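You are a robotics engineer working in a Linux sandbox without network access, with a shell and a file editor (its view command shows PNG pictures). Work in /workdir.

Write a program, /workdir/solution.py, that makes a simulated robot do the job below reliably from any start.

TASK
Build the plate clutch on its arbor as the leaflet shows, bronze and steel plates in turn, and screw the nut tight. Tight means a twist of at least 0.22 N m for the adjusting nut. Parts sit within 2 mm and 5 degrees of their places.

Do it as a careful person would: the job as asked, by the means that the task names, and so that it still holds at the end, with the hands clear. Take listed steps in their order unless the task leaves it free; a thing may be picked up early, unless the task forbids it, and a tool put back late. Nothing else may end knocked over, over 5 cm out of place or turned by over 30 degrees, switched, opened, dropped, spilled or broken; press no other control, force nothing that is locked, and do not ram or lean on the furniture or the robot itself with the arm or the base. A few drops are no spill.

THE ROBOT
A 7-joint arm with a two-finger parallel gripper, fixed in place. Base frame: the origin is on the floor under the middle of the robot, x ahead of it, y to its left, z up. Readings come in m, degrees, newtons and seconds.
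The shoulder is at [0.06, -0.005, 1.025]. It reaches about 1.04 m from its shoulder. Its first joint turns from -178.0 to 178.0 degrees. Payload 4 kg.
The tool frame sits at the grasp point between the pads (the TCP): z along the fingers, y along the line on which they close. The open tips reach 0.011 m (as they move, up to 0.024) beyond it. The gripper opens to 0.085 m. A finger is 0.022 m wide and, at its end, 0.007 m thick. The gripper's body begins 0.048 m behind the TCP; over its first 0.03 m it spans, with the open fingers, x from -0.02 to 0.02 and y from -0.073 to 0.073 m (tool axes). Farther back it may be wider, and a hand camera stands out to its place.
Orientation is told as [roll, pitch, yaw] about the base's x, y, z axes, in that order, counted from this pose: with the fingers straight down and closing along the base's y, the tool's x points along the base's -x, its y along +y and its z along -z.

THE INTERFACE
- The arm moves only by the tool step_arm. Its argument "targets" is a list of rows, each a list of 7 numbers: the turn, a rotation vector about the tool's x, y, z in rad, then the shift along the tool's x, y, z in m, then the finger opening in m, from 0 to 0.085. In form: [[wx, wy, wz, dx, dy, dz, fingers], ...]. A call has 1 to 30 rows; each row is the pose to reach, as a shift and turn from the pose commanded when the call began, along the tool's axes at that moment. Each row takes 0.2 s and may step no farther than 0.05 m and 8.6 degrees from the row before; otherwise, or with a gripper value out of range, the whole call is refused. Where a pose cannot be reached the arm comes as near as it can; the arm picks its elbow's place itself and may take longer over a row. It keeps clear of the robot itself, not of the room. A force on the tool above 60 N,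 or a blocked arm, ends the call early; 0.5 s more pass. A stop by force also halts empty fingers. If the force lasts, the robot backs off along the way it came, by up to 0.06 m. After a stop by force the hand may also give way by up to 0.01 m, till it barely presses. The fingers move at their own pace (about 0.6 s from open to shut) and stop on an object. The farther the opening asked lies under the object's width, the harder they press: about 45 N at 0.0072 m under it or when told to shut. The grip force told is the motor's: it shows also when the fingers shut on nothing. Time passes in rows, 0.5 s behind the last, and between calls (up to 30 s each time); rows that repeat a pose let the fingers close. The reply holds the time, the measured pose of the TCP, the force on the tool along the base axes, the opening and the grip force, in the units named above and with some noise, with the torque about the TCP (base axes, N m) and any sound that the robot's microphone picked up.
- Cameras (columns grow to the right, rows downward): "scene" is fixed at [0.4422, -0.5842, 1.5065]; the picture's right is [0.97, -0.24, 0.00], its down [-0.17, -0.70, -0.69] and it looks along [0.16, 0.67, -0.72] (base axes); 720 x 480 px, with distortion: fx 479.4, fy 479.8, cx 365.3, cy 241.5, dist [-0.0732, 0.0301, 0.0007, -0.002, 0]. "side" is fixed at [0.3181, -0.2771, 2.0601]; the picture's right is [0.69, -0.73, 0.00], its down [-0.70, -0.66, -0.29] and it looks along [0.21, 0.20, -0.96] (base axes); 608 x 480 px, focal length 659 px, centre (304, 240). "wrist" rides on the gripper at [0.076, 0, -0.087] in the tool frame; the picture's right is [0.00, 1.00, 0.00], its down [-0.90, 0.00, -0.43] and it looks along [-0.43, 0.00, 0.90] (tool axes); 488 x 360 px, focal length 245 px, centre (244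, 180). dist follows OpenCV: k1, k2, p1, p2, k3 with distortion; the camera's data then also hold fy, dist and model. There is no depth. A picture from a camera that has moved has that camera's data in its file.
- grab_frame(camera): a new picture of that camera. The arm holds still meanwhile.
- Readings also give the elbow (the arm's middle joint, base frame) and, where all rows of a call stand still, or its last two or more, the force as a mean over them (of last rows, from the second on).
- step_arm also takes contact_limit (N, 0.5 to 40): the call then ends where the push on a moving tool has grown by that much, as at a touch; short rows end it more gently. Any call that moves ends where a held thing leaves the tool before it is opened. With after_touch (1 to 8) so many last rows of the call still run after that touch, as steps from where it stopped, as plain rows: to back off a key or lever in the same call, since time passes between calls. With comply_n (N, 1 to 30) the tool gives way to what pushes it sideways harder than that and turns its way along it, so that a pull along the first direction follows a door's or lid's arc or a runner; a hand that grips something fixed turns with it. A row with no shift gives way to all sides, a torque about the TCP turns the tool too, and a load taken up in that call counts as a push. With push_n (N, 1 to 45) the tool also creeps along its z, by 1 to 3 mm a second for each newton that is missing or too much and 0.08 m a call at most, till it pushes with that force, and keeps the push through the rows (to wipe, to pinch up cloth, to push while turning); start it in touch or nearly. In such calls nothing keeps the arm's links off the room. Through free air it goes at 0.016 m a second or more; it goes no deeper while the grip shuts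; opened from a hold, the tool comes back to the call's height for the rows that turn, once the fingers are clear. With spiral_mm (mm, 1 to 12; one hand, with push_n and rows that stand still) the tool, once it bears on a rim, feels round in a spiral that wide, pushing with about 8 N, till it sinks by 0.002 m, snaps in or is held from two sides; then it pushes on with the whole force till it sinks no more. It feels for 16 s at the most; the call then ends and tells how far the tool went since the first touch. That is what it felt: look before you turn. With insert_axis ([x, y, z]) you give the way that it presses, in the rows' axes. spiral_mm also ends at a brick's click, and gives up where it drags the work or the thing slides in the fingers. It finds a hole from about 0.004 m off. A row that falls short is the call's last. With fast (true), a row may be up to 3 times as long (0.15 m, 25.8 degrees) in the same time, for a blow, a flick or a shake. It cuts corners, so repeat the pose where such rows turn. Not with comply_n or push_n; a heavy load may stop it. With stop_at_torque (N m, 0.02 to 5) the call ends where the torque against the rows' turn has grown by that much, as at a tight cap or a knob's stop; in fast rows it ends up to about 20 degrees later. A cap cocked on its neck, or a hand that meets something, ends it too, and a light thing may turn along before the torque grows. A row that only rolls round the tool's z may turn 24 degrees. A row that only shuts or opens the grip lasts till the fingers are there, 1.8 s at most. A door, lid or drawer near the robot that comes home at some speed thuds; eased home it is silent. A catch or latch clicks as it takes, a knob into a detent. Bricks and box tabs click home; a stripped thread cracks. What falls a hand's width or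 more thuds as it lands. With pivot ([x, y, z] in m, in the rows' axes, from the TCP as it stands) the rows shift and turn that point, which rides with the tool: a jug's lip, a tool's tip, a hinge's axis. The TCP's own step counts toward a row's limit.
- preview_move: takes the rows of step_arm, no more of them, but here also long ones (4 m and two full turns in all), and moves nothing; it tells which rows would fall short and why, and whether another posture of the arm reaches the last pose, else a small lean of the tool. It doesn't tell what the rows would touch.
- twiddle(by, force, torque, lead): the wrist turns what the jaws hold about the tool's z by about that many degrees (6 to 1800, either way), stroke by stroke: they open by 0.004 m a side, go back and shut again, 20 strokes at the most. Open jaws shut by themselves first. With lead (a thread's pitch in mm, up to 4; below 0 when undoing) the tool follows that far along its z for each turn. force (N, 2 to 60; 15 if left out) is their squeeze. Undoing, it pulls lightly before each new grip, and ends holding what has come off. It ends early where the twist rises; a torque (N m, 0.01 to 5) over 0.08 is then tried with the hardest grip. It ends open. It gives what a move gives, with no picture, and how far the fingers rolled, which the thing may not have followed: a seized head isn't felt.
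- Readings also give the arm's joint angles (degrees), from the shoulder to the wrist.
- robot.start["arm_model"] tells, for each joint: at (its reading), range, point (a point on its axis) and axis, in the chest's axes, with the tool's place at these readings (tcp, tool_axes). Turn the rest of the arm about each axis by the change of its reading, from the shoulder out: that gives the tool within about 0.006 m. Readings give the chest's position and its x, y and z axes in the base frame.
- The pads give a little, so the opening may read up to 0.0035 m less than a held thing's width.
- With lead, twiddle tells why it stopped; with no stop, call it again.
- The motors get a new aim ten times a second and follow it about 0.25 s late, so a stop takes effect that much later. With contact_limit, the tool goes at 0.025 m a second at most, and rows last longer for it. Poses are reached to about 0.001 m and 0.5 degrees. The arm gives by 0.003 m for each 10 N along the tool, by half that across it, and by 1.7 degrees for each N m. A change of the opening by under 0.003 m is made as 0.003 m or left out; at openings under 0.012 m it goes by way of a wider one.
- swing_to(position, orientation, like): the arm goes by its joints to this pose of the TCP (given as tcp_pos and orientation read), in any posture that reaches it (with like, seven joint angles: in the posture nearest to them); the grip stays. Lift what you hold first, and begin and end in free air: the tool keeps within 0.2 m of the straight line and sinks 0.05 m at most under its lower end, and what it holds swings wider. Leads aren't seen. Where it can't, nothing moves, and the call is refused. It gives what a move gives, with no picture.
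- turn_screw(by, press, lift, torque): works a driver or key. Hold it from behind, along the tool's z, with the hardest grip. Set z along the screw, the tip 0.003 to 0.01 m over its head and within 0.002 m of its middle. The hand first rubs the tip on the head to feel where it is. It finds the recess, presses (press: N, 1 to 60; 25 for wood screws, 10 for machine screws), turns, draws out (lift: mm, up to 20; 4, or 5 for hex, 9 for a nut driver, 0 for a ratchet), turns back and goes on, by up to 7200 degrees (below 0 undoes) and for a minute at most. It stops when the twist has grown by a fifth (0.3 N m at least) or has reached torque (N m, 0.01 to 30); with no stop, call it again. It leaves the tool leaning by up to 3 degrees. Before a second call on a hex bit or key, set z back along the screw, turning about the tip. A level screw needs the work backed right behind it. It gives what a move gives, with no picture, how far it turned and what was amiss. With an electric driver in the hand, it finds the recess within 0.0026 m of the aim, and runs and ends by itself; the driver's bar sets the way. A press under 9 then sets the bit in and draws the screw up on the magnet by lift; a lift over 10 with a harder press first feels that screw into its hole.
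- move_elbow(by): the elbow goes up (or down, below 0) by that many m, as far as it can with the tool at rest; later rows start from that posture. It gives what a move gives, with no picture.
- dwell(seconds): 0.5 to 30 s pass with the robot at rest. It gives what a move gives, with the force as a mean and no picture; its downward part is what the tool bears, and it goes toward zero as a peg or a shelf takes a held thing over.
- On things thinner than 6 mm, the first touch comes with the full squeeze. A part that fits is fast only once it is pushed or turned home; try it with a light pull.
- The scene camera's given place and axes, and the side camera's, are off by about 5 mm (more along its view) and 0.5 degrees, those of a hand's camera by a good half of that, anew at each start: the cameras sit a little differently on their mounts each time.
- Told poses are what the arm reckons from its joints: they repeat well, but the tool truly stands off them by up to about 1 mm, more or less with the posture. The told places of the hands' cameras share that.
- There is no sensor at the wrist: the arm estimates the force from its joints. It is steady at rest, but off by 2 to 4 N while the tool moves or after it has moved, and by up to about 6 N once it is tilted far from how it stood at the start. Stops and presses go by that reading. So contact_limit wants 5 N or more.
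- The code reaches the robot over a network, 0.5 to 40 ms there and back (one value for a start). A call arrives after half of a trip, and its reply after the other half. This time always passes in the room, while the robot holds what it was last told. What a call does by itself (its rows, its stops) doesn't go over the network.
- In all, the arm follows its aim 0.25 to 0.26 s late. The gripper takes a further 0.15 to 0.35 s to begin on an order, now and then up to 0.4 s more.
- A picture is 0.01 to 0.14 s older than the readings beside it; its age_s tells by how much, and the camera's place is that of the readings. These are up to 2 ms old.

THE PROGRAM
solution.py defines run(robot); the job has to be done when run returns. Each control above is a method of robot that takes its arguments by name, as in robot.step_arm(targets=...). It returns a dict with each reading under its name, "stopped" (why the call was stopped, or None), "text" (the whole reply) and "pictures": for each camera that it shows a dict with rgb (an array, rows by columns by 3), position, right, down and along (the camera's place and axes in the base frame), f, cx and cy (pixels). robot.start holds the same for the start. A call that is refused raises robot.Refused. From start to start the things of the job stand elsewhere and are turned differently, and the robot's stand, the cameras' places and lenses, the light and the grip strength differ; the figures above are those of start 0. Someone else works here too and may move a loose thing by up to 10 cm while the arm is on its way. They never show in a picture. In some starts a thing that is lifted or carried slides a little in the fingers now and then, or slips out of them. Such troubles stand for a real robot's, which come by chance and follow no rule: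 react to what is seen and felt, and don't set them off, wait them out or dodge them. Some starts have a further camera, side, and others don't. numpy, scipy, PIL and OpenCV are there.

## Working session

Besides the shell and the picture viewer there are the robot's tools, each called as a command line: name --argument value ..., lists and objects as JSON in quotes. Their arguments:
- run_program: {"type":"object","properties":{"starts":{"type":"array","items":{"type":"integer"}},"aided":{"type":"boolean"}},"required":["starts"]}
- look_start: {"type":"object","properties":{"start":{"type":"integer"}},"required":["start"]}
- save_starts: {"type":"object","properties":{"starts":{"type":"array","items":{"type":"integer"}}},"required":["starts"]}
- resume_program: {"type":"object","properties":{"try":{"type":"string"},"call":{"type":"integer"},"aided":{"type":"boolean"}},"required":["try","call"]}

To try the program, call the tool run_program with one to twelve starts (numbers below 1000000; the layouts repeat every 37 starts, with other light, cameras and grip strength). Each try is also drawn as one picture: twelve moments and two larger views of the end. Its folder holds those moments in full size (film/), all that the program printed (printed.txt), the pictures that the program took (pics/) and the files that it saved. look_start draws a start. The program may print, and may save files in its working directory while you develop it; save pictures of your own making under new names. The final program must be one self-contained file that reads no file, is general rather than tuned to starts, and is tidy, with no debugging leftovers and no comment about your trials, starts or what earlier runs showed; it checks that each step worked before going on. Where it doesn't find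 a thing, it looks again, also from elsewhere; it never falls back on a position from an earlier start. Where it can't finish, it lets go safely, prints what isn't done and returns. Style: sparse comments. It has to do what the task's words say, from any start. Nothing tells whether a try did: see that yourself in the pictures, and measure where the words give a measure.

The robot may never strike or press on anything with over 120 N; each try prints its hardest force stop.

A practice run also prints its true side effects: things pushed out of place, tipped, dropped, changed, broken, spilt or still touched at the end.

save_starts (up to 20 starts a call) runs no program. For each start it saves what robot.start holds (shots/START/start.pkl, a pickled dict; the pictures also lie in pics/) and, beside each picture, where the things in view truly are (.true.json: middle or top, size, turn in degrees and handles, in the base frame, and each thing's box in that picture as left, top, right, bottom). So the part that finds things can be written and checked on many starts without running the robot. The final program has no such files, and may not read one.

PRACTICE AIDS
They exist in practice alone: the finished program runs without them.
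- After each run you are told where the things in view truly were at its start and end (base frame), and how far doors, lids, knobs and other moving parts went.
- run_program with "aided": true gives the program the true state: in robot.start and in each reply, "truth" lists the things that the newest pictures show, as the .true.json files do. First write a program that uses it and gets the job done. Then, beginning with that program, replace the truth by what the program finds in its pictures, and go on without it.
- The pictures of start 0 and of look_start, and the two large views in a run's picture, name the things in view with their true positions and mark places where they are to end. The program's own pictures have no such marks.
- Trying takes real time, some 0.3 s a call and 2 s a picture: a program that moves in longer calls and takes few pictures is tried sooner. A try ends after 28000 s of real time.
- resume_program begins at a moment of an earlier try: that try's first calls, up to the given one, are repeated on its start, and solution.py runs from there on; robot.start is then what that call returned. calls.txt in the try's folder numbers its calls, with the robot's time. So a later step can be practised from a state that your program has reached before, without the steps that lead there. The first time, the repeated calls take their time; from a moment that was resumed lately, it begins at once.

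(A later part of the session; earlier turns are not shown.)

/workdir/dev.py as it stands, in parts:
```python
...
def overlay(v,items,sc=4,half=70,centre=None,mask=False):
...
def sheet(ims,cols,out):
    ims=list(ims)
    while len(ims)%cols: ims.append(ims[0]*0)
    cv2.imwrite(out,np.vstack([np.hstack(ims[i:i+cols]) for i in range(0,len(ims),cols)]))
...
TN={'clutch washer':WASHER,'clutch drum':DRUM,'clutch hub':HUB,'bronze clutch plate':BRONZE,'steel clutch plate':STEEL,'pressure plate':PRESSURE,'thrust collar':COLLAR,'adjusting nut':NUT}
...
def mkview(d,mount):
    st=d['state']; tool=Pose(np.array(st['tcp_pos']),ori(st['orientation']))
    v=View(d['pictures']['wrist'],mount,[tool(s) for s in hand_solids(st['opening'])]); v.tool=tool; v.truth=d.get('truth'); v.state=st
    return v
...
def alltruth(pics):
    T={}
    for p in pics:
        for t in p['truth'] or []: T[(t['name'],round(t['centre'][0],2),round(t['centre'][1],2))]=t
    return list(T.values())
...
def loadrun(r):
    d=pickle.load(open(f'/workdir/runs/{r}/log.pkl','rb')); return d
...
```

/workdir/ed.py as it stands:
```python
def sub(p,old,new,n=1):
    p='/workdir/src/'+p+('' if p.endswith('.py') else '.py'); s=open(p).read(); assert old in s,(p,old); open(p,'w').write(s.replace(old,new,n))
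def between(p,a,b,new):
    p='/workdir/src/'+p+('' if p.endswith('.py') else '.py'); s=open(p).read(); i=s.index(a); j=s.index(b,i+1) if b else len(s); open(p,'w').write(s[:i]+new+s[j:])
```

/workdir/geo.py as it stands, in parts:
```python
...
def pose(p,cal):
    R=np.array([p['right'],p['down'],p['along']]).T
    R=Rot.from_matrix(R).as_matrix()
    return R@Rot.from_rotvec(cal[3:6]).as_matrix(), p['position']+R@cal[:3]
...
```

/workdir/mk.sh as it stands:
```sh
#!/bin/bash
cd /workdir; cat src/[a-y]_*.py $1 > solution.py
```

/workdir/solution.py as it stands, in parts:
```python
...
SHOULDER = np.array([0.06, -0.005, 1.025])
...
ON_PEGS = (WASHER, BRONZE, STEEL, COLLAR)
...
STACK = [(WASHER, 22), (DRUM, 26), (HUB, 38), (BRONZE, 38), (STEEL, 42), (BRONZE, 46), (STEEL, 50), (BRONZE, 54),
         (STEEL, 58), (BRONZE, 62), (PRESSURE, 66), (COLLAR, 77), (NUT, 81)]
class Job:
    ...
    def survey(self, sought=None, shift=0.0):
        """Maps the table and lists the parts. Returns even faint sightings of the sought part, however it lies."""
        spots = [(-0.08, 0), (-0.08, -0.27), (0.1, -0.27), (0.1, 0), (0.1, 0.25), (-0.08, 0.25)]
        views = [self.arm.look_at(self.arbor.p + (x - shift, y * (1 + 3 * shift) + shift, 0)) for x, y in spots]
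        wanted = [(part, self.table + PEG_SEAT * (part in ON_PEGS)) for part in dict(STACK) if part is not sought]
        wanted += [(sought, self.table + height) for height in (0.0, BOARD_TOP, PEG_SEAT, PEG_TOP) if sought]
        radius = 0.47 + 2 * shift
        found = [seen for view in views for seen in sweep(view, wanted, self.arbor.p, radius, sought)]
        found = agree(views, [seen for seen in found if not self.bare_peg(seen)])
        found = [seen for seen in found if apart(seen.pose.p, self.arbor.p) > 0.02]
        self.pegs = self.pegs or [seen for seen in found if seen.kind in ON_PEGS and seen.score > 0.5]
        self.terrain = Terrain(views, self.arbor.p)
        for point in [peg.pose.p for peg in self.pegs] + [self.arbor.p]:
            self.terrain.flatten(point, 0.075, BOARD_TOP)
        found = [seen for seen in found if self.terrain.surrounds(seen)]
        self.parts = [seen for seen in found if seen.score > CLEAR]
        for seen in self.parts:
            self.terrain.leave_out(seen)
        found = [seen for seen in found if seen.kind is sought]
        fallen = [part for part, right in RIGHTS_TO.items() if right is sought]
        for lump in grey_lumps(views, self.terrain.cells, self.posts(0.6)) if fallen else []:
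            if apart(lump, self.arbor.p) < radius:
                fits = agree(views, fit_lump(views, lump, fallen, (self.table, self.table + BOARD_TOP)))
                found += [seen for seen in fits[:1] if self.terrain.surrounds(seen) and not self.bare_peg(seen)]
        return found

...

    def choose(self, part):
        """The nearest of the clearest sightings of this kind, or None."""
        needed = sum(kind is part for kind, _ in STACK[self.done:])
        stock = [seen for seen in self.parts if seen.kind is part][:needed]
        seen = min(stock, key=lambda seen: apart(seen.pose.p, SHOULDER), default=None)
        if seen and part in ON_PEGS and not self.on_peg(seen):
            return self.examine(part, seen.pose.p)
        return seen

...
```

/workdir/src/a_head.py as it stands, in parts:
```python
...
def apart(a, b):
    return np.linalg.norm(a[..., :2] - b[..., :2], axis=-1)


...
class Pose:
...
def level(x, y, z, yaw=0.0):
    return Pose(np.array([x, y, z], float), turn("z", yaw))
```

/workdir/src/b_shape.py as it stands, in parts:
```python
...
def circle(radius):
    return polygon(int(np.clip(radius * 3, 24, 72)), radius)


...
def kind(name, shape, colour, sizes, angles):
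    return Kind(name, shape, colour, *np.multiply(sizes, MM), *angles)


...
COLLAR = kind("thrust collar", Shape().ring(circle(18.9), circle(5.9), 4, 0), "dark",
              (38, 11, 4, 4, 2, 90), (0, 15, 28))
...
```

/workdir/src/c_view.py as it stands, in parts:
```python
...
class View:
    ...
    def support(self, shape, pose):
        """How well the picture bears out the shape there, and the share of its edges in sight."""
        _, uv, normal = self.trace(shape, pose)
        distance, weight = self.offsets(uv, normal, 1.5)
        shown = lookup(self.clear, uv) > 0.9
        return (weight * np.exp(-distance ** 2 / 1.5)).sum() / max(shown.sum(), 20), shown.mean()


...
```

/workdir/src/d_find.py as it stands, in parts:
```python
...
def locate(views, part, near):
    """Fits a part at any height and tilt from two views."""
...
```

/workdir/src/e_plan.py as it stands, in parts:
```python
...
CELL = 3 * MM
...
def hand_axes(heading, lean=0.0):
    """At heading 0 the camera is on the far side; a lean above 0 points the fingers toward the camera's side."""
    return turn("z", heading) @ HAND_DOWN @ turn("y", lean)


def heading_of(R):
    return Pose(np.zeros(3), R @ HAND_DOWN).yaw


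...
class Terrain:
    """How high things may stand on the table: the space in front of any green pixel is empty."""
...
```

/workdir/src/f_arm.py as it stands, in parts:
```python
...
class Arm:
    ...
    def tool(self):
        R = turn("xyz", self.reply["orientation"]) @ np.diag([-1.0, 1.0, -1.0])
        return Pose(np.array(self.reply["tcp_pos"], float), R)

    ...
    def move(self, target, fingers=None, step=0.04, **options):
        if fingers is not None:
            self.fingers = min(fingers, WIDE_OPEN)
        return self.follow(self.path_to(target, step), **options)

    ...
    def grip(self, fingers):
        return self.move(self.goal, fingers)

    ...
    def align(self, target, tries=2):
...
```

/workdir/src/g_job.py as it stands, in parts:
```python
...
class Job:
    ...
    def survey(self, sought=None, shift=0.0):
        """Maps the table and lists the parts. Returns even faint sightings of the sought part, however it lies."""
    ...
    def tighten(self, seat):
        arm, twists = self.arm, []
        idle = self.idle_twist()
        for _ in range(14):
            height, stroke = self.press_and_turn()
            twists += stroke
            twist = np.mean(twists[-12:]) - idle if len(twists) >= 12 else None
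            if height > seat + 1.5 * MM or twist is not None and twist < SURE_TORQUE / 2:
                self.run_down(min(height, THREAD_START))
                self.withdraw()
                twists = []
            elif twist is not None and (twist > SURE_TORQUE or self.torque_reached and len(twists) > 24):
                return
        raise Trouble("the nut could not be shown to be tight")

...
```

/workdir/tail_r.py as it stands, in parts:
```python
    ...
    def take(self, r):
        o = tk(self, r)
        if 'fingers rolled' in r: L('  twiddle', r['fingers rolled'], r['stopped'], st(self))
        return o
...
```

```bash
cd /workdir && for r in 008_start0 011_start7 039_start33 035* 036* 037* 040*; do echo "== $r"; cut -c1-260 runs/$r/printed.txt | head -24; done
```

```text
== 008_start0
clock: 603.5 | tcp_pos: [0.6751, 0.0101, 0.8476] | orientation: [-0.2, -0.7, 103.5] | ft_force: [-1.2, -0.1, 1.2] | moment: [0.24, -0.27, 0.11] | opening: 0.0509 | gripper_force: 0.1 | fingers rolled: 297.0 | strokes: 6 | stopped: the twist at the wrist rose t
shut 609.0 [675.   10.3 847.3] [0.2, 0.1, -179.9] [-0.6, 0.0, 0.4] [0.48, -0.3, -0.07] 0.0341 44.6 
rest 610.1 [675.   10.3 847.3] [0.2, 0.1, -179.8] [0.2, 0.7, 0.2] [-0.2, -0.2, 0.15] 0.0341 44.9 
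turn0 611.1 [675.   10.3 847.2] [0.2, 0.1, 179.8] [-0.9, 0.2, 0.9] [0.0, -0.14, 0.44] 0.0341 44.6 
turn1 612.0 [674.9  10.3 847.2] [0.1, 0.1, 178.9] [-0.3, 0.1, 0.0] [0.14, -0.11, 0.49] 0.0341 45.0 
turn2 612.9 [675.1  10.3 847.2] [0.0, 0.1, 177.9] [-0.3, 0.3, 0.1] [-0.01, -0.17, 0.43] 0.0341 44.8 
turn3 613.8 [675.   10.2 847.2] [0.0, 0.1, 176.8] [-0.4, 0.6, -0.5] [-0.17, -0.2, 0.4] 0.0341 44.3 
turn4 614.8 [675.1  10.2 847.2] [-0.1, 0.1, 175.8] [-0.1, 0.3, -0.2] [0.16, -0.23, 0.36] 0.0341 44.3 
turn5 615.7 [674.9  10.2 847.2] [-0.1, 0.1, 174.8] [-0.8, 0.2, 0.1] [0.14, -0.23, 0.3] 0.0341 44.4 
turn6 616.6 [674.7  10.2 847.2] [-0.1, 0.1, 173.9] [-1.5, -0.1, 0.5] [0.2, -0.28, 0.31] 0.0341 44.9 
turn7 617.5 [674.6  10.3 847.2] [-0.1, 0.0, 172.6] [-3.1, 0.8, 0.8] [-0.02, -0.21, 0.27] 0.0341 44.7 
turn8 618.5 [674.8  10.2 847.2] [-0.1, 0.0, 171.6] [-0.2, 1.2, 0.5] [-0.26, -0.19, 0.33] 0.0341 44.8 
turn9 619.4 [675.1  10.2 847.2] [-0.2, 0.0, 170.5] [-0.3, 0.6, 0.9] [0.14, -0.17, 0.16] 0.0341 45.2 
turn10 620.3 [675.2  10.2 847.2] [-0.2, 0.0, 169.8] [-0.8, 0.2, 1.2] [0.15, -0.19, 0.11] 0.0341 45.3 
turn11 621.2 [675.4  10.1 847.2] [-0.3, 0.1, 168.7] [1.0, 0.9, 0.6] [-0.13, -0.21, 0.35] 0.0341 44.8 
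open 622.3 [675.5  10.2 847.3] [-0.1, 0.1, 168.1] [-0.6, 1.0, 0.5] [-0.05, -0.21, -0.1] 0.0497 0.0 
== 011_start7
336.1 900.0 6 None 0.8534 -0.2 [(-44.0, 0.832)]
396.3 720.0 5 None 0.8514 -0.4 [(-42.0, 0.829)]
460.7 367.0 7 the twist at the wrist rose to the torque asked for 0.8516 161.5 [(36.0, 0.828)]
[0.1, -0.05, 0.11, 0.19, 0.21, 0.4, 0.12, 0.28, 0.05, 0.05, 0.09, 0.22, 0.08, 0.15, 0.23, 0.11] 0.164 [(30.0, 0.828)] 21.7
[0.25, -0.03, 0.13, 0.0, 0.22, -0.04, 0.26, 0.14, 0.23, 0.23, 0.01, 0.29, 0.18, 0.29, 0.28, 0.15] 0.169 [(28.0, 0.828)] 22.0
free [0.01, 0.09, 0.0, 0.05, 0.04, -0.06, -0.01, 0.0, 0.04, -0.03, 0.07, 0.14, 0.06, 0.13, 0.14, 0.06] 0.045
== 039_start33
begin [-92.0, -94.0, -94.0, -4.0, -94.0, -35.0, 145.0, -94.0, 23.0, -95.0, -99.0, -45.0, 71.0] 0.831 0.01
360 None [-93.0, -95.0, -95.0, -5.0, -96.0, -37.0, 145.0, -95.0, 22.0, -96.0, -99.0, 61.0, 71.0] 0.829 -0.07
120 None [-93.0, -96.0, -96.0, -5.0, -96.0, -37.0, 145.0, -96.0, 21.0, -97.0, -99.0, -50.0, -49.0] 0.829 -0.01
40 None [-93.0, -95.0, -96.0, -5.0, -96.0, -37.0, 145.0, -96.0, 22.0, -96.0, -98.0, -50.0, -88.0] 0.829 0.01
40 None [-93.0, -95.0, -96.0, -5.0, -96.0, -37.0, 145.0, -96.0, 22.0, -96.0, -98.0, -50.0, -128.0] 0.829 -0.13
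40 None [-93.0, -95.0, -96.0, -5.0, -96.0, -37.0, 145.0, -96.0, 21.0, -97.0, -98.0, -51.0, -168.0] 0.828 -0.03
40 None [-93.0, -95.0, -96.0, -5.0, -96.0, -37.0, 145.0, -96.0, 21.0, -97.0, -98.0, -51.0, 152.0] 0.828 0.0
40 None [-93.0, -95.0, -96.0, -5.0, -96.0, -37.0, 145.0, -96.0, 21.0, -97.0, -98.0, -51.0, 112.0] 0.828 -0.2
40 None [-93.0, -96.0, -96.0, -5.0, -96.0, -37.0, 145.0, -96.0, 21.0, -97.0, -99.0, -51.0, 79.0] 0.828 -0.17
40 the twist at the wrist rose to the torque asked for [-93.0, -96.0, -96.0, -5.0, -96.0, -37.0, 145.0, -96.0, 21.0, -97.0, -99.0, -51.0, 67.0] 0.828 -0.1
None
0.0452
gripped [-93.0, -96.0, -96.0, -5.0, -96.0, -37.0, 145.0, -96.0, 21.0, -97.0, -99.0, -51.0, 67.0] 0.828 -0.08
back 1 [-93.0, -95.0, -96.0, -5.0, -96.0, -37.0, 145.0, -96.0, 21.0, -97.0, -98.0, -51.0, 67.0] 0.828 -0.7
back 4 [-93.0, -95.0, -96.0, -5.0, -96.0, -37.0, 145.0, -96.0, 22.0, -96.0, -98.0, -51.0, 67.0] 0.828 -1.0
back 7 [-92.0, -94.0, -94.0, -4.0, -95.0, -36.0, 146.0, -95.0, 23.0, -95.0, -97.0, -50.0, 68.0] 0.828 -1.0
back 10 [-89.0, -92.0, -92.0, -1.0, -92.0, -33.0, 149.0, -92.0, 26.0, -92.0, -94.0, -47.0, 71.0] 0.828 -0.96
back 13 [-86.0, -89.0, -89.0, 2.0, -89.0, -30.0, 152.0, -89.0, 28.0, -90.0, -91.0, -44.0, 74.0] 0.828 -1.02
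end [-86.0, -89.0, -89.0, 2.0, -89.0, -30.0, 152.0, -89.0, 28.0, -89.0, -91.0, -44.0, 74.0] 0.828 -0.01
== 035*
adjusting nut: it slipped out of the fingers
adjusting nut: it slipped out of the fingers
The clutch is built and its nut is tight.
== 036*
adjusting nut: it is no longer where it was seen
Stopped: test ends. Not done: adjusting nut.
== 037*
Stopped: test ends. Not done: adjusting nut.
== 040*
begin [-90.0, -75.0, -165.0] [0.828, 0.843] 0 -0.03 [0.7, -0.3, -1.1] [0.7262, -0.0904, 0.8559] 0.034 0
back [-90.0, -75.0, -162.0] [0.828, 0.843] 0 -0.5 [2.1, 2.8, 2.0] [0.7272, -0.0893, 0.8543] 0.0336 29
back [-90.0, -75.0, -162.0] [0.828, 0.843] 0 -0.53 [0.7, 2.4, 3.7] [0.7265, -0.0886, 0.8531] 0.0336 60
back [-90.0, -75.0, -162.0] [0.828, 0.843] 0 -0.44 [0.5, 1.8, 3.8] [0.7253, -0.09, 0.8522] 0.0336 90
back [-90.0, -75.0, -162.0] [0.828, 0.843] 0 -0.61 [2.2, -0.3, 2.7] [0.7255, -0.0906, 0.8508] 0.0336 119
back [-90.0, -75.0, -162.0] [0.828, 0.843] 0 -0.42 [0.5, 1.0, 2.8] [0.7247, -0.0897, 0.8497] 0.0336 149
fwd [-90.0, -75.0, 96.0] [0.828, 0.843] 0 -0.07 [-3.4, 0.4, 3.1] [0.7258, -0.0899, 0.8489] 0.0336 47
fwd [-90.0, -75.0, -7.0] [0.828, 0.843] 0 -0.09 [-3.7, 1.5, 3.6] [0.7257, -0.0912, 0.8483] 0.0336 -56
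fwd [-90.0, -75.0, -110.0] [0.827, 0.842] 0 0.11 [-6.9, 2.0, 3.5] [0.7244, -0.0908, 0.8479] 0.0336 -159
```

```bash
cd /workdir && cat > ex2.py <<'E'

def run(robot):
    job = Job(robot); arm = job.arm; arm.fingers = robot.start['opening']
    def nut():
        r = robot.grab_frame(camera='scene')
        return [t['yaw'] for t in r['truth'] if t['name'] in ('adjusting nut', 'thrust collar')]
    c = arm.tool.p.copy()
    arm.take(robot.twiddle(by=FIRST, force=15, torque=.38, lead=1.5)); arm.fingers = arm.reply['opening']; print(arm.reply['fingers rolled'], arm.reply['stopped'], nut())
    c[2] -= FIRST / 360 * .0015
    arm.align(Pose(c, hand_axes(100))); arm.grip(0.0); print(arm.reply['gripper_force'])
    for k in range(22):
        m = []
        for _ in range(5):
            arm.move(arm.goal @ level(0, 0, 1.6 / 360 * .0015, 1.6)); m.append(arm.reply['moment'][2])
        print(round(heading_of(arm.goal.R)), nut(), '%.2f' % np.mean(m), 'lag %.1f' % (heading_of(arm.tool.R) - heading_of(arm.goal.R)))
    arm.grip(.05)
FIRST = 640
E
./mk.sh ex2.py
```

```text
(no output)
```

resume_program --try "054_start92" --call 417 --aided true

```text
start 92: the program ran to its end; ended at 696 s after 140 calls; force stops 0; side effects: none; picture: runs/055_start92/film.png
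truly, at the start (base frame, m): clutch washer middle [0.438, 0.43, 0.761], turned -90.0 degrees; clutch drum middle [0.587, 0.242, 0.762], turned 4.0 degrees; clutch hub middle [0.447, 0.156, 0.756], turned 119.0 degrees; bronze clutch plate middle [0.53, 0.45, 0.761], turned -90.0 degrees; steel clutch plate middle [0.53, -0.04, 0.761], turned -73.0 degrees; bronze clutch plate middle [0.53, 0.358, 0.761], turned -68.0 degrees; steel clutch plate middle [0.53, -0.125, 0.761], turned -39.0 degrees; bronze clutch plate middle [0.622, 0.45, 0.761], turned -46.0 degrees; steel clutch plate middle [0.62, -0.04, 0.761], turned -5.0 degrees; bronze clutch plate middle [0.622, 0.358, 0.761], turned -24.0 degrees; pressure plate middle [0.619, 0.084, 0.745], turned -28.0 degrees; thrust collar middle [0.62, -0.125, 0.761], turned -90.0 degrees; adjusting nut middle [0.682, -0.203, 0.747], turned -172.0 degrees
truly, at the end (base frame, m): clutch washer middle [0.575, 0.16, 0.764], turned -91.0 degrees; clutch drum middle [0.575, 0.16, 0.788], turned -90.0 degrees; clutch hub middle [0.575, 0.16, 0.794], turned 89.0 degrees; bronze clutch plate middle [0.575, 0.16, 0.788], turned -90.0 degrees; steel clutch plate middle [0.575, 0.16, 0.784], turned -91.0 degrees; bronze clutch plate middle [0.575, 0.159, 0.78], turned -90.0 degrees; steel clutch plate middle [0.575, 0.16, 0.792], turned -31.0 degrees; bronze clutch plate middle [0.575, 0.16, 0.804], turned -91.0 degrees; steel clutch plate middle [0.575, 0.16, 0.8], turned -31.0 degrees; bronze clutch plate middle [0.575, 0.16, 0.796], turned -1.0 degrees; pressure plate middle [0.575, 0.159, 0.811], turned 28.0 degrees; thrust collar middle [0.575, 0.16, 0.819], turned -92.0 degrees; adjusting nut middle [0.575, 0.16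, 0.828], turned 164.0 degrees; clutch leaflet middle [0.851, 0.222, 0.873], turned -96.0 degrees
640.0 None [-90.0, -21.0]
40.3
92 [-90.0, -29.0] 0.19 lag 0.3
84 [-90.0, -37.0] 0.16 lag 0.2
76 [-90.0, -45.0] 0.11 lag 0.3
68 [-90.0, -53.0] 0.18 lag 0.2
60 [-90.0, -61.0] 0.15 lag 0.2
52 [-90.0, -69.0] 0.08 lag 0.3
44 [-90.0, -78.0] 0.14 lag 0.2
36 [-90.0, -85.0] 0.17 lag 0.3
28 [-90.0, -94.0] 0.10 lag 0.2
20 [-90.0, -102.0] 0.28 lag 0.2
12 [-91.0, -109.0] 0.23 lag 0.4
4 [-91.0, -118.0] 0.19 lag 0.2
-4 [-91.0, -125.0] 0.08 lag 0.5
-12 [-91.0, -133.0] 0.22 lag 0.4
-20 [-91.0, -142.0] 0.15 lag 0.2
-28 [-91.0, -149.0] 0.17 lag 0.4
-36 [-91.0, -157.0] 0.23 lag 0.3
-44 [-91.0, -165.0] 0.27 lag 0.4
-52 [-91.0, -173.0] 0.33 lag 0.3
-60 [-92.0, 179.0] 0.37 lag 0.4
-68 [-92.0, 172.0] 0.35 lag 0.7
-76 [-92.0, 164.0] 0.33 lag 0.6
```

```bash
cd /workdir && sed -i 's/FIRST = 640/FIRST = 680/; s/range(22)/range(26)/' ex2.py && ./mk.sh ex2.py
```

```text
(no output)
```

resume_program --try "054_start92" --call 417 --aided true

```text
start 92: the program ran to its end; ended at 711 s after 164 calls; force stops 0; side effects: none; picture: runs/056_start92/film.png
truly, at the start (base frame, m): clutch washer middle [0.438, 0.43, 0.761], turned -90.0 degrees; clutch drum middle [0.587, 0.242, 0.762], turned 4.0 degrees; clutch hub middle [0.447, 0.156, 0.756], turned 119.0 degrees; bronze clutch plate middle [0.53, 0.45, 0.761], turned -90.0 degrees; steel clutch plate middle [0.53, -0.04, 0.761], turned -73.0 degrees; bronze clutch plate middle [0.53, 0.358, 0.761], turned -68.0 degrees; steel clutch plate middle [0.53, -0.125, 0.761], turned -39.0 degrees; bronze clutch plate middle [0.622, 0.45, 0.761], turned -46.0 degrees; steel clutch plate middle [0.62, -0.04, 0.761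], turned -5.0 degrees; bronze clutch plate middle [0.622, 0.358, 0.761], turned -24.0 degrees; pressure plate middle [0.619, 0.084, 0.745], turned -28.0 degrees; thrust collar middle [0.62, -0.125, 0.761], turned -90.0 degrees; adjusting nut middle [0.682, -0.203, 0.747], turned -172.0 degrees
truly, at the end (base frame, m): clutch drum middle [0.575, 0.16, 0.788], turned -91.0 degrees; bronze clutch plate middle [0.575, 0.16, 0.788], turned -91.0 degrees; bronze clutch plate middle [0.575, 0.159, 0.78], turned -91.0 degrees; bronze clutch plate middle [0.575, 0.16, 0.803], turned -91.0 degrees; bronze clutch plate middle [0.575, 0.16, 0.796], turned -1.0 degrees; pressure plate middle [0.575, 0.159, 0.811], turned 28.0 degrees; thrust collar middle [0.575, 0.16, 0.818], turned -92.0 degrees; adjusting nut middle [0.575, 0.16, 0.828], turned 124.0 degrees; clutch leaflet middle [0.851, 0.222, 0.873], turned -96.0 degrees
680.0 None [-90.0, -61.0]
41.2
92 [-90.0, -69.0] 0.13 lag 0.1
84 [-90.0, -77.0] 0.17 lag -0.0
76 [-90.0, -85.0] 0.12 lag 0.1
68 [-90.0, -93.0] 0.15 lag -0.0
60 [-90.0, -101.0] 0.19 lag 0.3
52 [-90.0, -109.0] 0.11 lag 0.3
44 [-91.0, -117.0] 0.24 lag 0.5
36 [-91.0, -125.0] 0.18 lag 0.3
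28 [-91.0, -133.0] 0.15 lag 0.4
20 [-91.0, -141.0] 0.20 lag 0.5
12 [-91.0, -149.0] 0.30 lag 0.4
4 [-91.0, -157.0] 0.25 lag 0.3
-4 [-91.0, -165.0] 0.31 lag 0.5
-12 [-91.0, -172.0] 0.25 lag 0.5
-20 [-92.0, 180.0] 0.42 lag 0.3
-28 [-92.0, 172.0] 0.21 lag 0.3
-36 [-92.0, 165.0] 0.35 lag 0.7
-44 [-92.0, 157.0] 0.39 lag 0.6
-52 [-92.0, 151.0] 0.41 lag 0.7
-60 [-92.0, 144.0] 0.48 lag 0.7
-68 [-92.0, 143.0] 0.41 lag 0.7
-76 [-92.0, 143.0] 0.30 lag 0.8
-84 [-92.0, 137.0] 0.52 lag 1.0
-92 [-92.0, 130.0] 0.58 lag 1.0
-100 [-92.0, 125.0] 0.57 lag 0.8
-108 [-92.0, 124.0] 0.38 lag 0.6
```

resume_program --try "054_start86" --call 449 --aided true

```text
start 86: the program ran to its end; ended at 761 s after 162 calls; force stops 0; side effects: none; picture: runs/057_start86/film.png
truly, at the start (base frame, m): clutch washer middle [0.538, 0.13, 0.761], turned -90.0 degrees; clutch drum middle [0.646, -0.222, 0.762], turned -55.0 degrees; clutch hub middle [0.556, -0.058, 0.756], turned 22.0 degrees; bronze clutch plate middle [0.63, 0.15, 0.761], turned -90.0 degrees; steel clutch plate middle [0.63, -0.34, 0.761], turned -73.0 degrees; bronze clutch plate middle [0.63, 0.058, 0.761], turned -68.0 degrees; steel clutch plate middle [0.63, -0.425, 0.761], turned -39.0 degrees; bronze clutch plate middle [0.722, 0.15, 0.761], turned -46.0 degrees; steel clutch plate middle [0.72, -0.34, 0.761], turned -5.0 degrees; bronze clutch plate middle [0.722, 0.058, 0.761], turned -24.0 degrees; pressure plate middle [0.897, -0.34, 0.745], turned -135.0 degrees; thrust collar middle [0.72, -0.425, 0.761], turned -90.0 degrees; adjusting nut middle [0.513, -0.436, 0.747], turned -121.0 degrees
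truly, at the end (base frame, m): clutch washer middle [0.675, -0.14, 0.764], turned -90.0 degrees; clutch drum middle [0.675, -0.14, 0.788], turned -1.0 degrees; clutch hub middle [0.675, -0.14, 0.794], turned 29.0 degrees; bronze clutch plate middle [0.676, -0.14, 0.788], turned -91.0 degrees; steel clutch plate middle [0.675, -0.14, 0.784], turned -91.0 degrees; bronze clutch plate middle [0.676, -0.14, 0.78], turned -91.0 degrees; steel clutch plate middle [0.675, -0.14, 0.792], turned -30.0 degrees; bronze clutch plate middle [0.675, -0.141, 0.804], turned -92.0 degrees; steel clutch plate middle [0.675, -0.14, 0.8], turned 28.0 degrees; bronze clutch plate middle [0.674, -0.14, 0.796], turned -1.0 degrees; pressure plate middle [0.675, -0.14, 0.811], turned 148.0 degrees; thrust collar middle [0.674, -0.14, 0.819], turned -78.0 degrees; adjusting nut middle [0.675, -0.14, 0.828], turned 114.0 degrees; clutch leaflet middle [0.947, -0.026, 0.873], turned -84.0 degrees
680.0 None [-76.0, -143.0]
21.5
92 [-76.0, -151.0] -0.19 lag 0.3
84 [-76.0, -159.0] -0.09 lag 0.2
76 [-77.0, -167.0] -0.14 lag 0.3
68 [-77.0, -175.0] -0.22 lag 0.3
60 [-77.0, 178.0] -0.11 lag 0.5
52 [-77.0, 170.0] -0.09 lag 0.4
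44 [-77.0, 162.0] 0.05 lag 0.2
36 [-78.0, 156.0] 0.08 lag 0.6
28 [-78.0, 149.0] 0.02 lag 0.5
20 [-78.0, 145.0] -0.06 lag 0.4
12 [-78.0, 138.0] -0.08 lag 0.6
4 [-78.0, 136.0] -0.00 lag 0.7
-4 [-78.0, 132.0] 0.04 lag 0.6
-12 [-78.0, 132.0] 0.03 lag 0.3
-20 [-78.0, 130.0] -0.02 lag 0.5
-28 [-78.0, 128.0] -0.09 lag 0.6
-36 [-78.0, 128.0] -0.02 lag 0.5
-44 [-78.0, 127.0] -0.06 lag 0.5
-52 [-78.0, 125.0] 0.06 lag 0.6
-60 [-78.0, 123.0] -0.04 lag 0.3
-68 [-78.0, 122.0] -0.09 lag 0.5
-76 [-78.0, 117.0] -0.05 lag 0.5
-84 [-78.0, 116.0] 0.06 lag 0.4
-92 [-78.0, 115.0] 0.14 lag 0.5
-100 [-78.0, 115.0] 0.04 lag 0.5
-108 [-78.0, 114.0] -0.02 lag 0.4
```

```bash
cd /workdir && cat > e.py <<'E'
exec(open('ed.py').read())
sub('g_job','''            twist = np.mean(twists[-12:]) - idle if len(twists) >= 12 else None
''','''            enough = 12 if self.torque_reached else 18
            twist = np.mean(twists[-enough:]) - idle if len(twists) >= enough else None
''')
E
python3 e.py; sed -n '/def tighten/,/def build/p' src/g_job.py; grep survey runs/054_start86/log.txt | head -1; cat > t31.py <<'E'
exec(open('dev.py').read())
import glob
for r in sorted(glob.glob('runs/054_start*')+glob.glob('runs/051_start*')+glob.glob('runs/047_start*')):
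    d=loadrun(r[5:]); A=d['arbor'][0]
    j=Job.__new__(Job); j.table=A[2]; j.arbor=Pose(*d['arbor']); j.pegs=[]; j.done=0
    class AA: pass
    j.arm=AA(); V=[mkview(p,d['mount']) for p in d['pics'][6:12]]; it=iter(V); j.arm.look_at=lambda p:next(it); j.survey()
    T=alltruth(d['pics'][6:12]); good=[]; bad=[]
    for s in j.parts:
        ok=any(TN.get(t['name']) is s.kind and apart(np.array(t['centre']),s.pose.p)<.006 for t in T)
        (good if ok else bad).append(s)
    w=min(good,key=lambda s:s.score)
    print(r[5:],len(good),'weakest',w.kind.name,round(w.score,2),[(s.kind.name,round(float(s.score),2),np.round(s.pose.p-A,3).tolist()) for s in bad])
E
python3 t31.py
```

```text
    def tighten(self, seat):
        arm, twists = self.arm, []
        idle = self.idle_twist()
        for _ in range(14):
            height, stroke = self.press_and_turn()
            twists += stroke
            enough = 12 if self.torque_reached else 18
            twist = np.mean(twists[-enough:]) - idle if len(twists) >= enough else None
            if height > seat + 1.5 * MM or twist is not None and twist < SURE_TORQUE / 2:
                self.run_down(min(height, THREAD_START))
                self.withdraw()
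                twists = []
            elif twist is not None and (twist > SURE_TORQUE or self.torque_reached and len(twists) > 24):
                return
        raise Trouble("the nut could not be shown to be tight")

    def build(self):
survey 12 0.7392000000000001 [675.0, -140.4, 739.2] -0.4 [('ste', 0.91), ('ste', 0.89), ('was', 0.89), ('ste', 0.87), ('thr', 0.86), ('adj', 0.82), ('bro', 0.81), ('bro', 0.81), ('bro', 0.76), ('bro', 0.76), ('pre', 0.72), ('hub', 0.69), ('dru', 0.65), ('thr', 0.5)]
047_start63 13 weakest drum 0.58 []
047_start64 13 weakest drum 0.57 []
047_start65 13 weakest hub 0.62 []
047_start66 13 weakest drum 0.61 []
047_start67 13 weakest hub 0.66 []
047_start68 13 weakest drum 0.64 []
047_start69 13 weakest drum 0.61 []
047_start70 13 weakest hub 0.68 []
047_start71 13 weakest drum 0.59 []
047_start72 13 weakest drum 0.64 []
047_start73 13 weakest hub 0.65 []
047_start74 13 weakest hub 0.69 []
051_start63 13 weakest drum 0.6 []
051_start65 13 weakest hub 0.61 []
051_start68 13 weakest drum 0.63 []
051_start69 13 weakest drum 0.6 []
051_start73 13 weakest hub 0.65 []
051_start75 13 weakest drum 0.68 []
051_start76 13 weakest hub 0.69 []
051_start77 13 weakest drum 0.57 []
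051_start78 13 weakest hub 0.61 []
051_start79 13 weakest hub 0.64 []
051_start80 13 weakest hub 0.62 []
051_start81 13 weakest hub 0.61 []
054_start82 13 weakest drum 0.62 []
054_start83 13 weakest drum 0.58 []
054_start84 13 weakest hub 0.58 []
054_start85 13 weakest drum 0.67 []
054_start86 13 weakest drum 0.65 [('thrust collar', 0.5, [0.22, -0.028, 0.019])]
054_start87 13 weakest hub 0.67 []
054_start88 13 weakest drum 0.59 []
054_start89 13 weakest hub 0.71 []
054_start90 13 weakest hub 0.66 []
054_start91 13 weakest drum 0.73 []
054_start92 13 weakest hub 0.67 []
054_start93 13 weakest drum 0.66 []
```

```bash
cd /workdir && cat > t32.py <<'E'
exec(open('dev.py').read())
d=loadrun('054_start86'); A=d['arbor'][0]
V=[mkview(p,d['mount']) for p in d['pics'][6:12]]
P=Pose(A+(0.22,-0.028,0.019)); T=Terrain(V,A)
ims=[overlay(v,[(COLLAR.shape,P)],3,70) for v in V if v.support(COLLAR.shape,P)[1]>.5]
h=cv2.applyColorMap(np.clip(T.height/0.2*255,0,255).astype(np.uint8),cv2.COLORMAP_JET)
c=((P.p-T.corner)/CELL)[:2].astype(int); cv2.circle(h,(int(c[1]),int(c[0])),9,(255,255,255),1)
ims.append(cv2.resize(h,(420,420),interpolation=cv2.INTER_NEAREST))
sheet(ims,len(ims),'v/a.png')
s=locate([V[2],V[3]],COLLAR,P.p); print(s.pose.p-A,s.pose.tilt,s.score)
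E
python3 t32.py
```

```text
[ 0.22 -0.03  0.01] 0.0 0.22560667917676389
```

View /workdir/v/a.png

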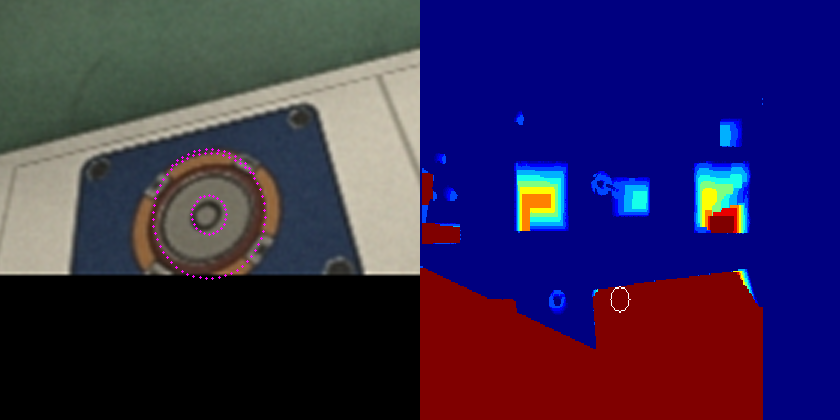

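```bash
cd /workdir && cat > e.py <<'E'
exec(open('ed.py').read())
sub('g_job','''        self.pegs = self.pegs or [seen for seen in found if seen.kind in ON_PEGS and seen.score > 0.5]
''','''        self.pegs = self.pegs or [seen for part in ON_PEGS for seen in self.clearest(found, part) if seen.score > 0.5]
''')
sub('g_job','''    def choose(self, part):
        """The nearest of the clearest sightings of this kind, or None."""
        needed = sum(kind is part for kind, _ in STACK[self.done:])
        stock = [seen for seen in self.parts if seen.kind is part][:needed]
        seen = min(stock, key=lambda seen: apart(seen.pose.p, SHOULDER), default=None)
''','''    def clearest(self, sightings, part):
        """As many sightings of this kind as are still needed."""
        needed = sum(kind is part for kind, _ in STACK[self.done:])
        return sorted((seen for seen in sightings if seen.kind is part), key=lambda seen: -seen.score)[:needed]

    def choose(self, part):
        seen = min(self.clearest(self.parts, part), key=lambda seen: apart(seen.pose.p, SHOULDER), default=None)
''')
E
python3 e.py; sed -i "s/+glob.glob('runs\/051_start\*')+glob.glob('runs\/047_start\*')//" t31.py; python3 t31.py; ./mk.sh; awk 'length>120' solution.py; sed -n '/^def run(robot)/,$p' solution.py; grep -n -i "open(\|pickle\|truth\|start [0-9]\|trial\|debug" solution.py
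```

```text
054_start82 13 weakest drum 0.62 []
054_start83 13 weakest drum 0.58 []
054_start84 13 weakest hub 0.58 []
054_start85 13 weakest drum 0.67 []
054_start86 13 weakest drum 0.65 []
054_start87 13 weakest hub 0.67 []
054_start88 13 weakest drum 0.59 []
054_start89 13 weakest hub 0.71 []
054_start90 13 weakest hub 0.66 []
054_start91 13 weakest drum 0.73 []
054_start92 13 weakest hub 0.67 []
054_start93 13 weakest drum 0.66 []
def run(robot):
    job = Job(robot)
    try:
        job.build()
        print("The clutch is built and its nut is tight.")
    except (Trouble, robot.Refused) as trouble:
        print(f"Stopped: {trouble}. Not done: {', '.join(part.name for part, _ in STACK[job.done:])}.")
    finally:
        job.clear_off()
```

```bash
cd /workdir && cp solution.py v/final1.py && md5sum solution.py
```

```text
be49478b8d5cbada2144f3a02a7aec1c  solution.py
```

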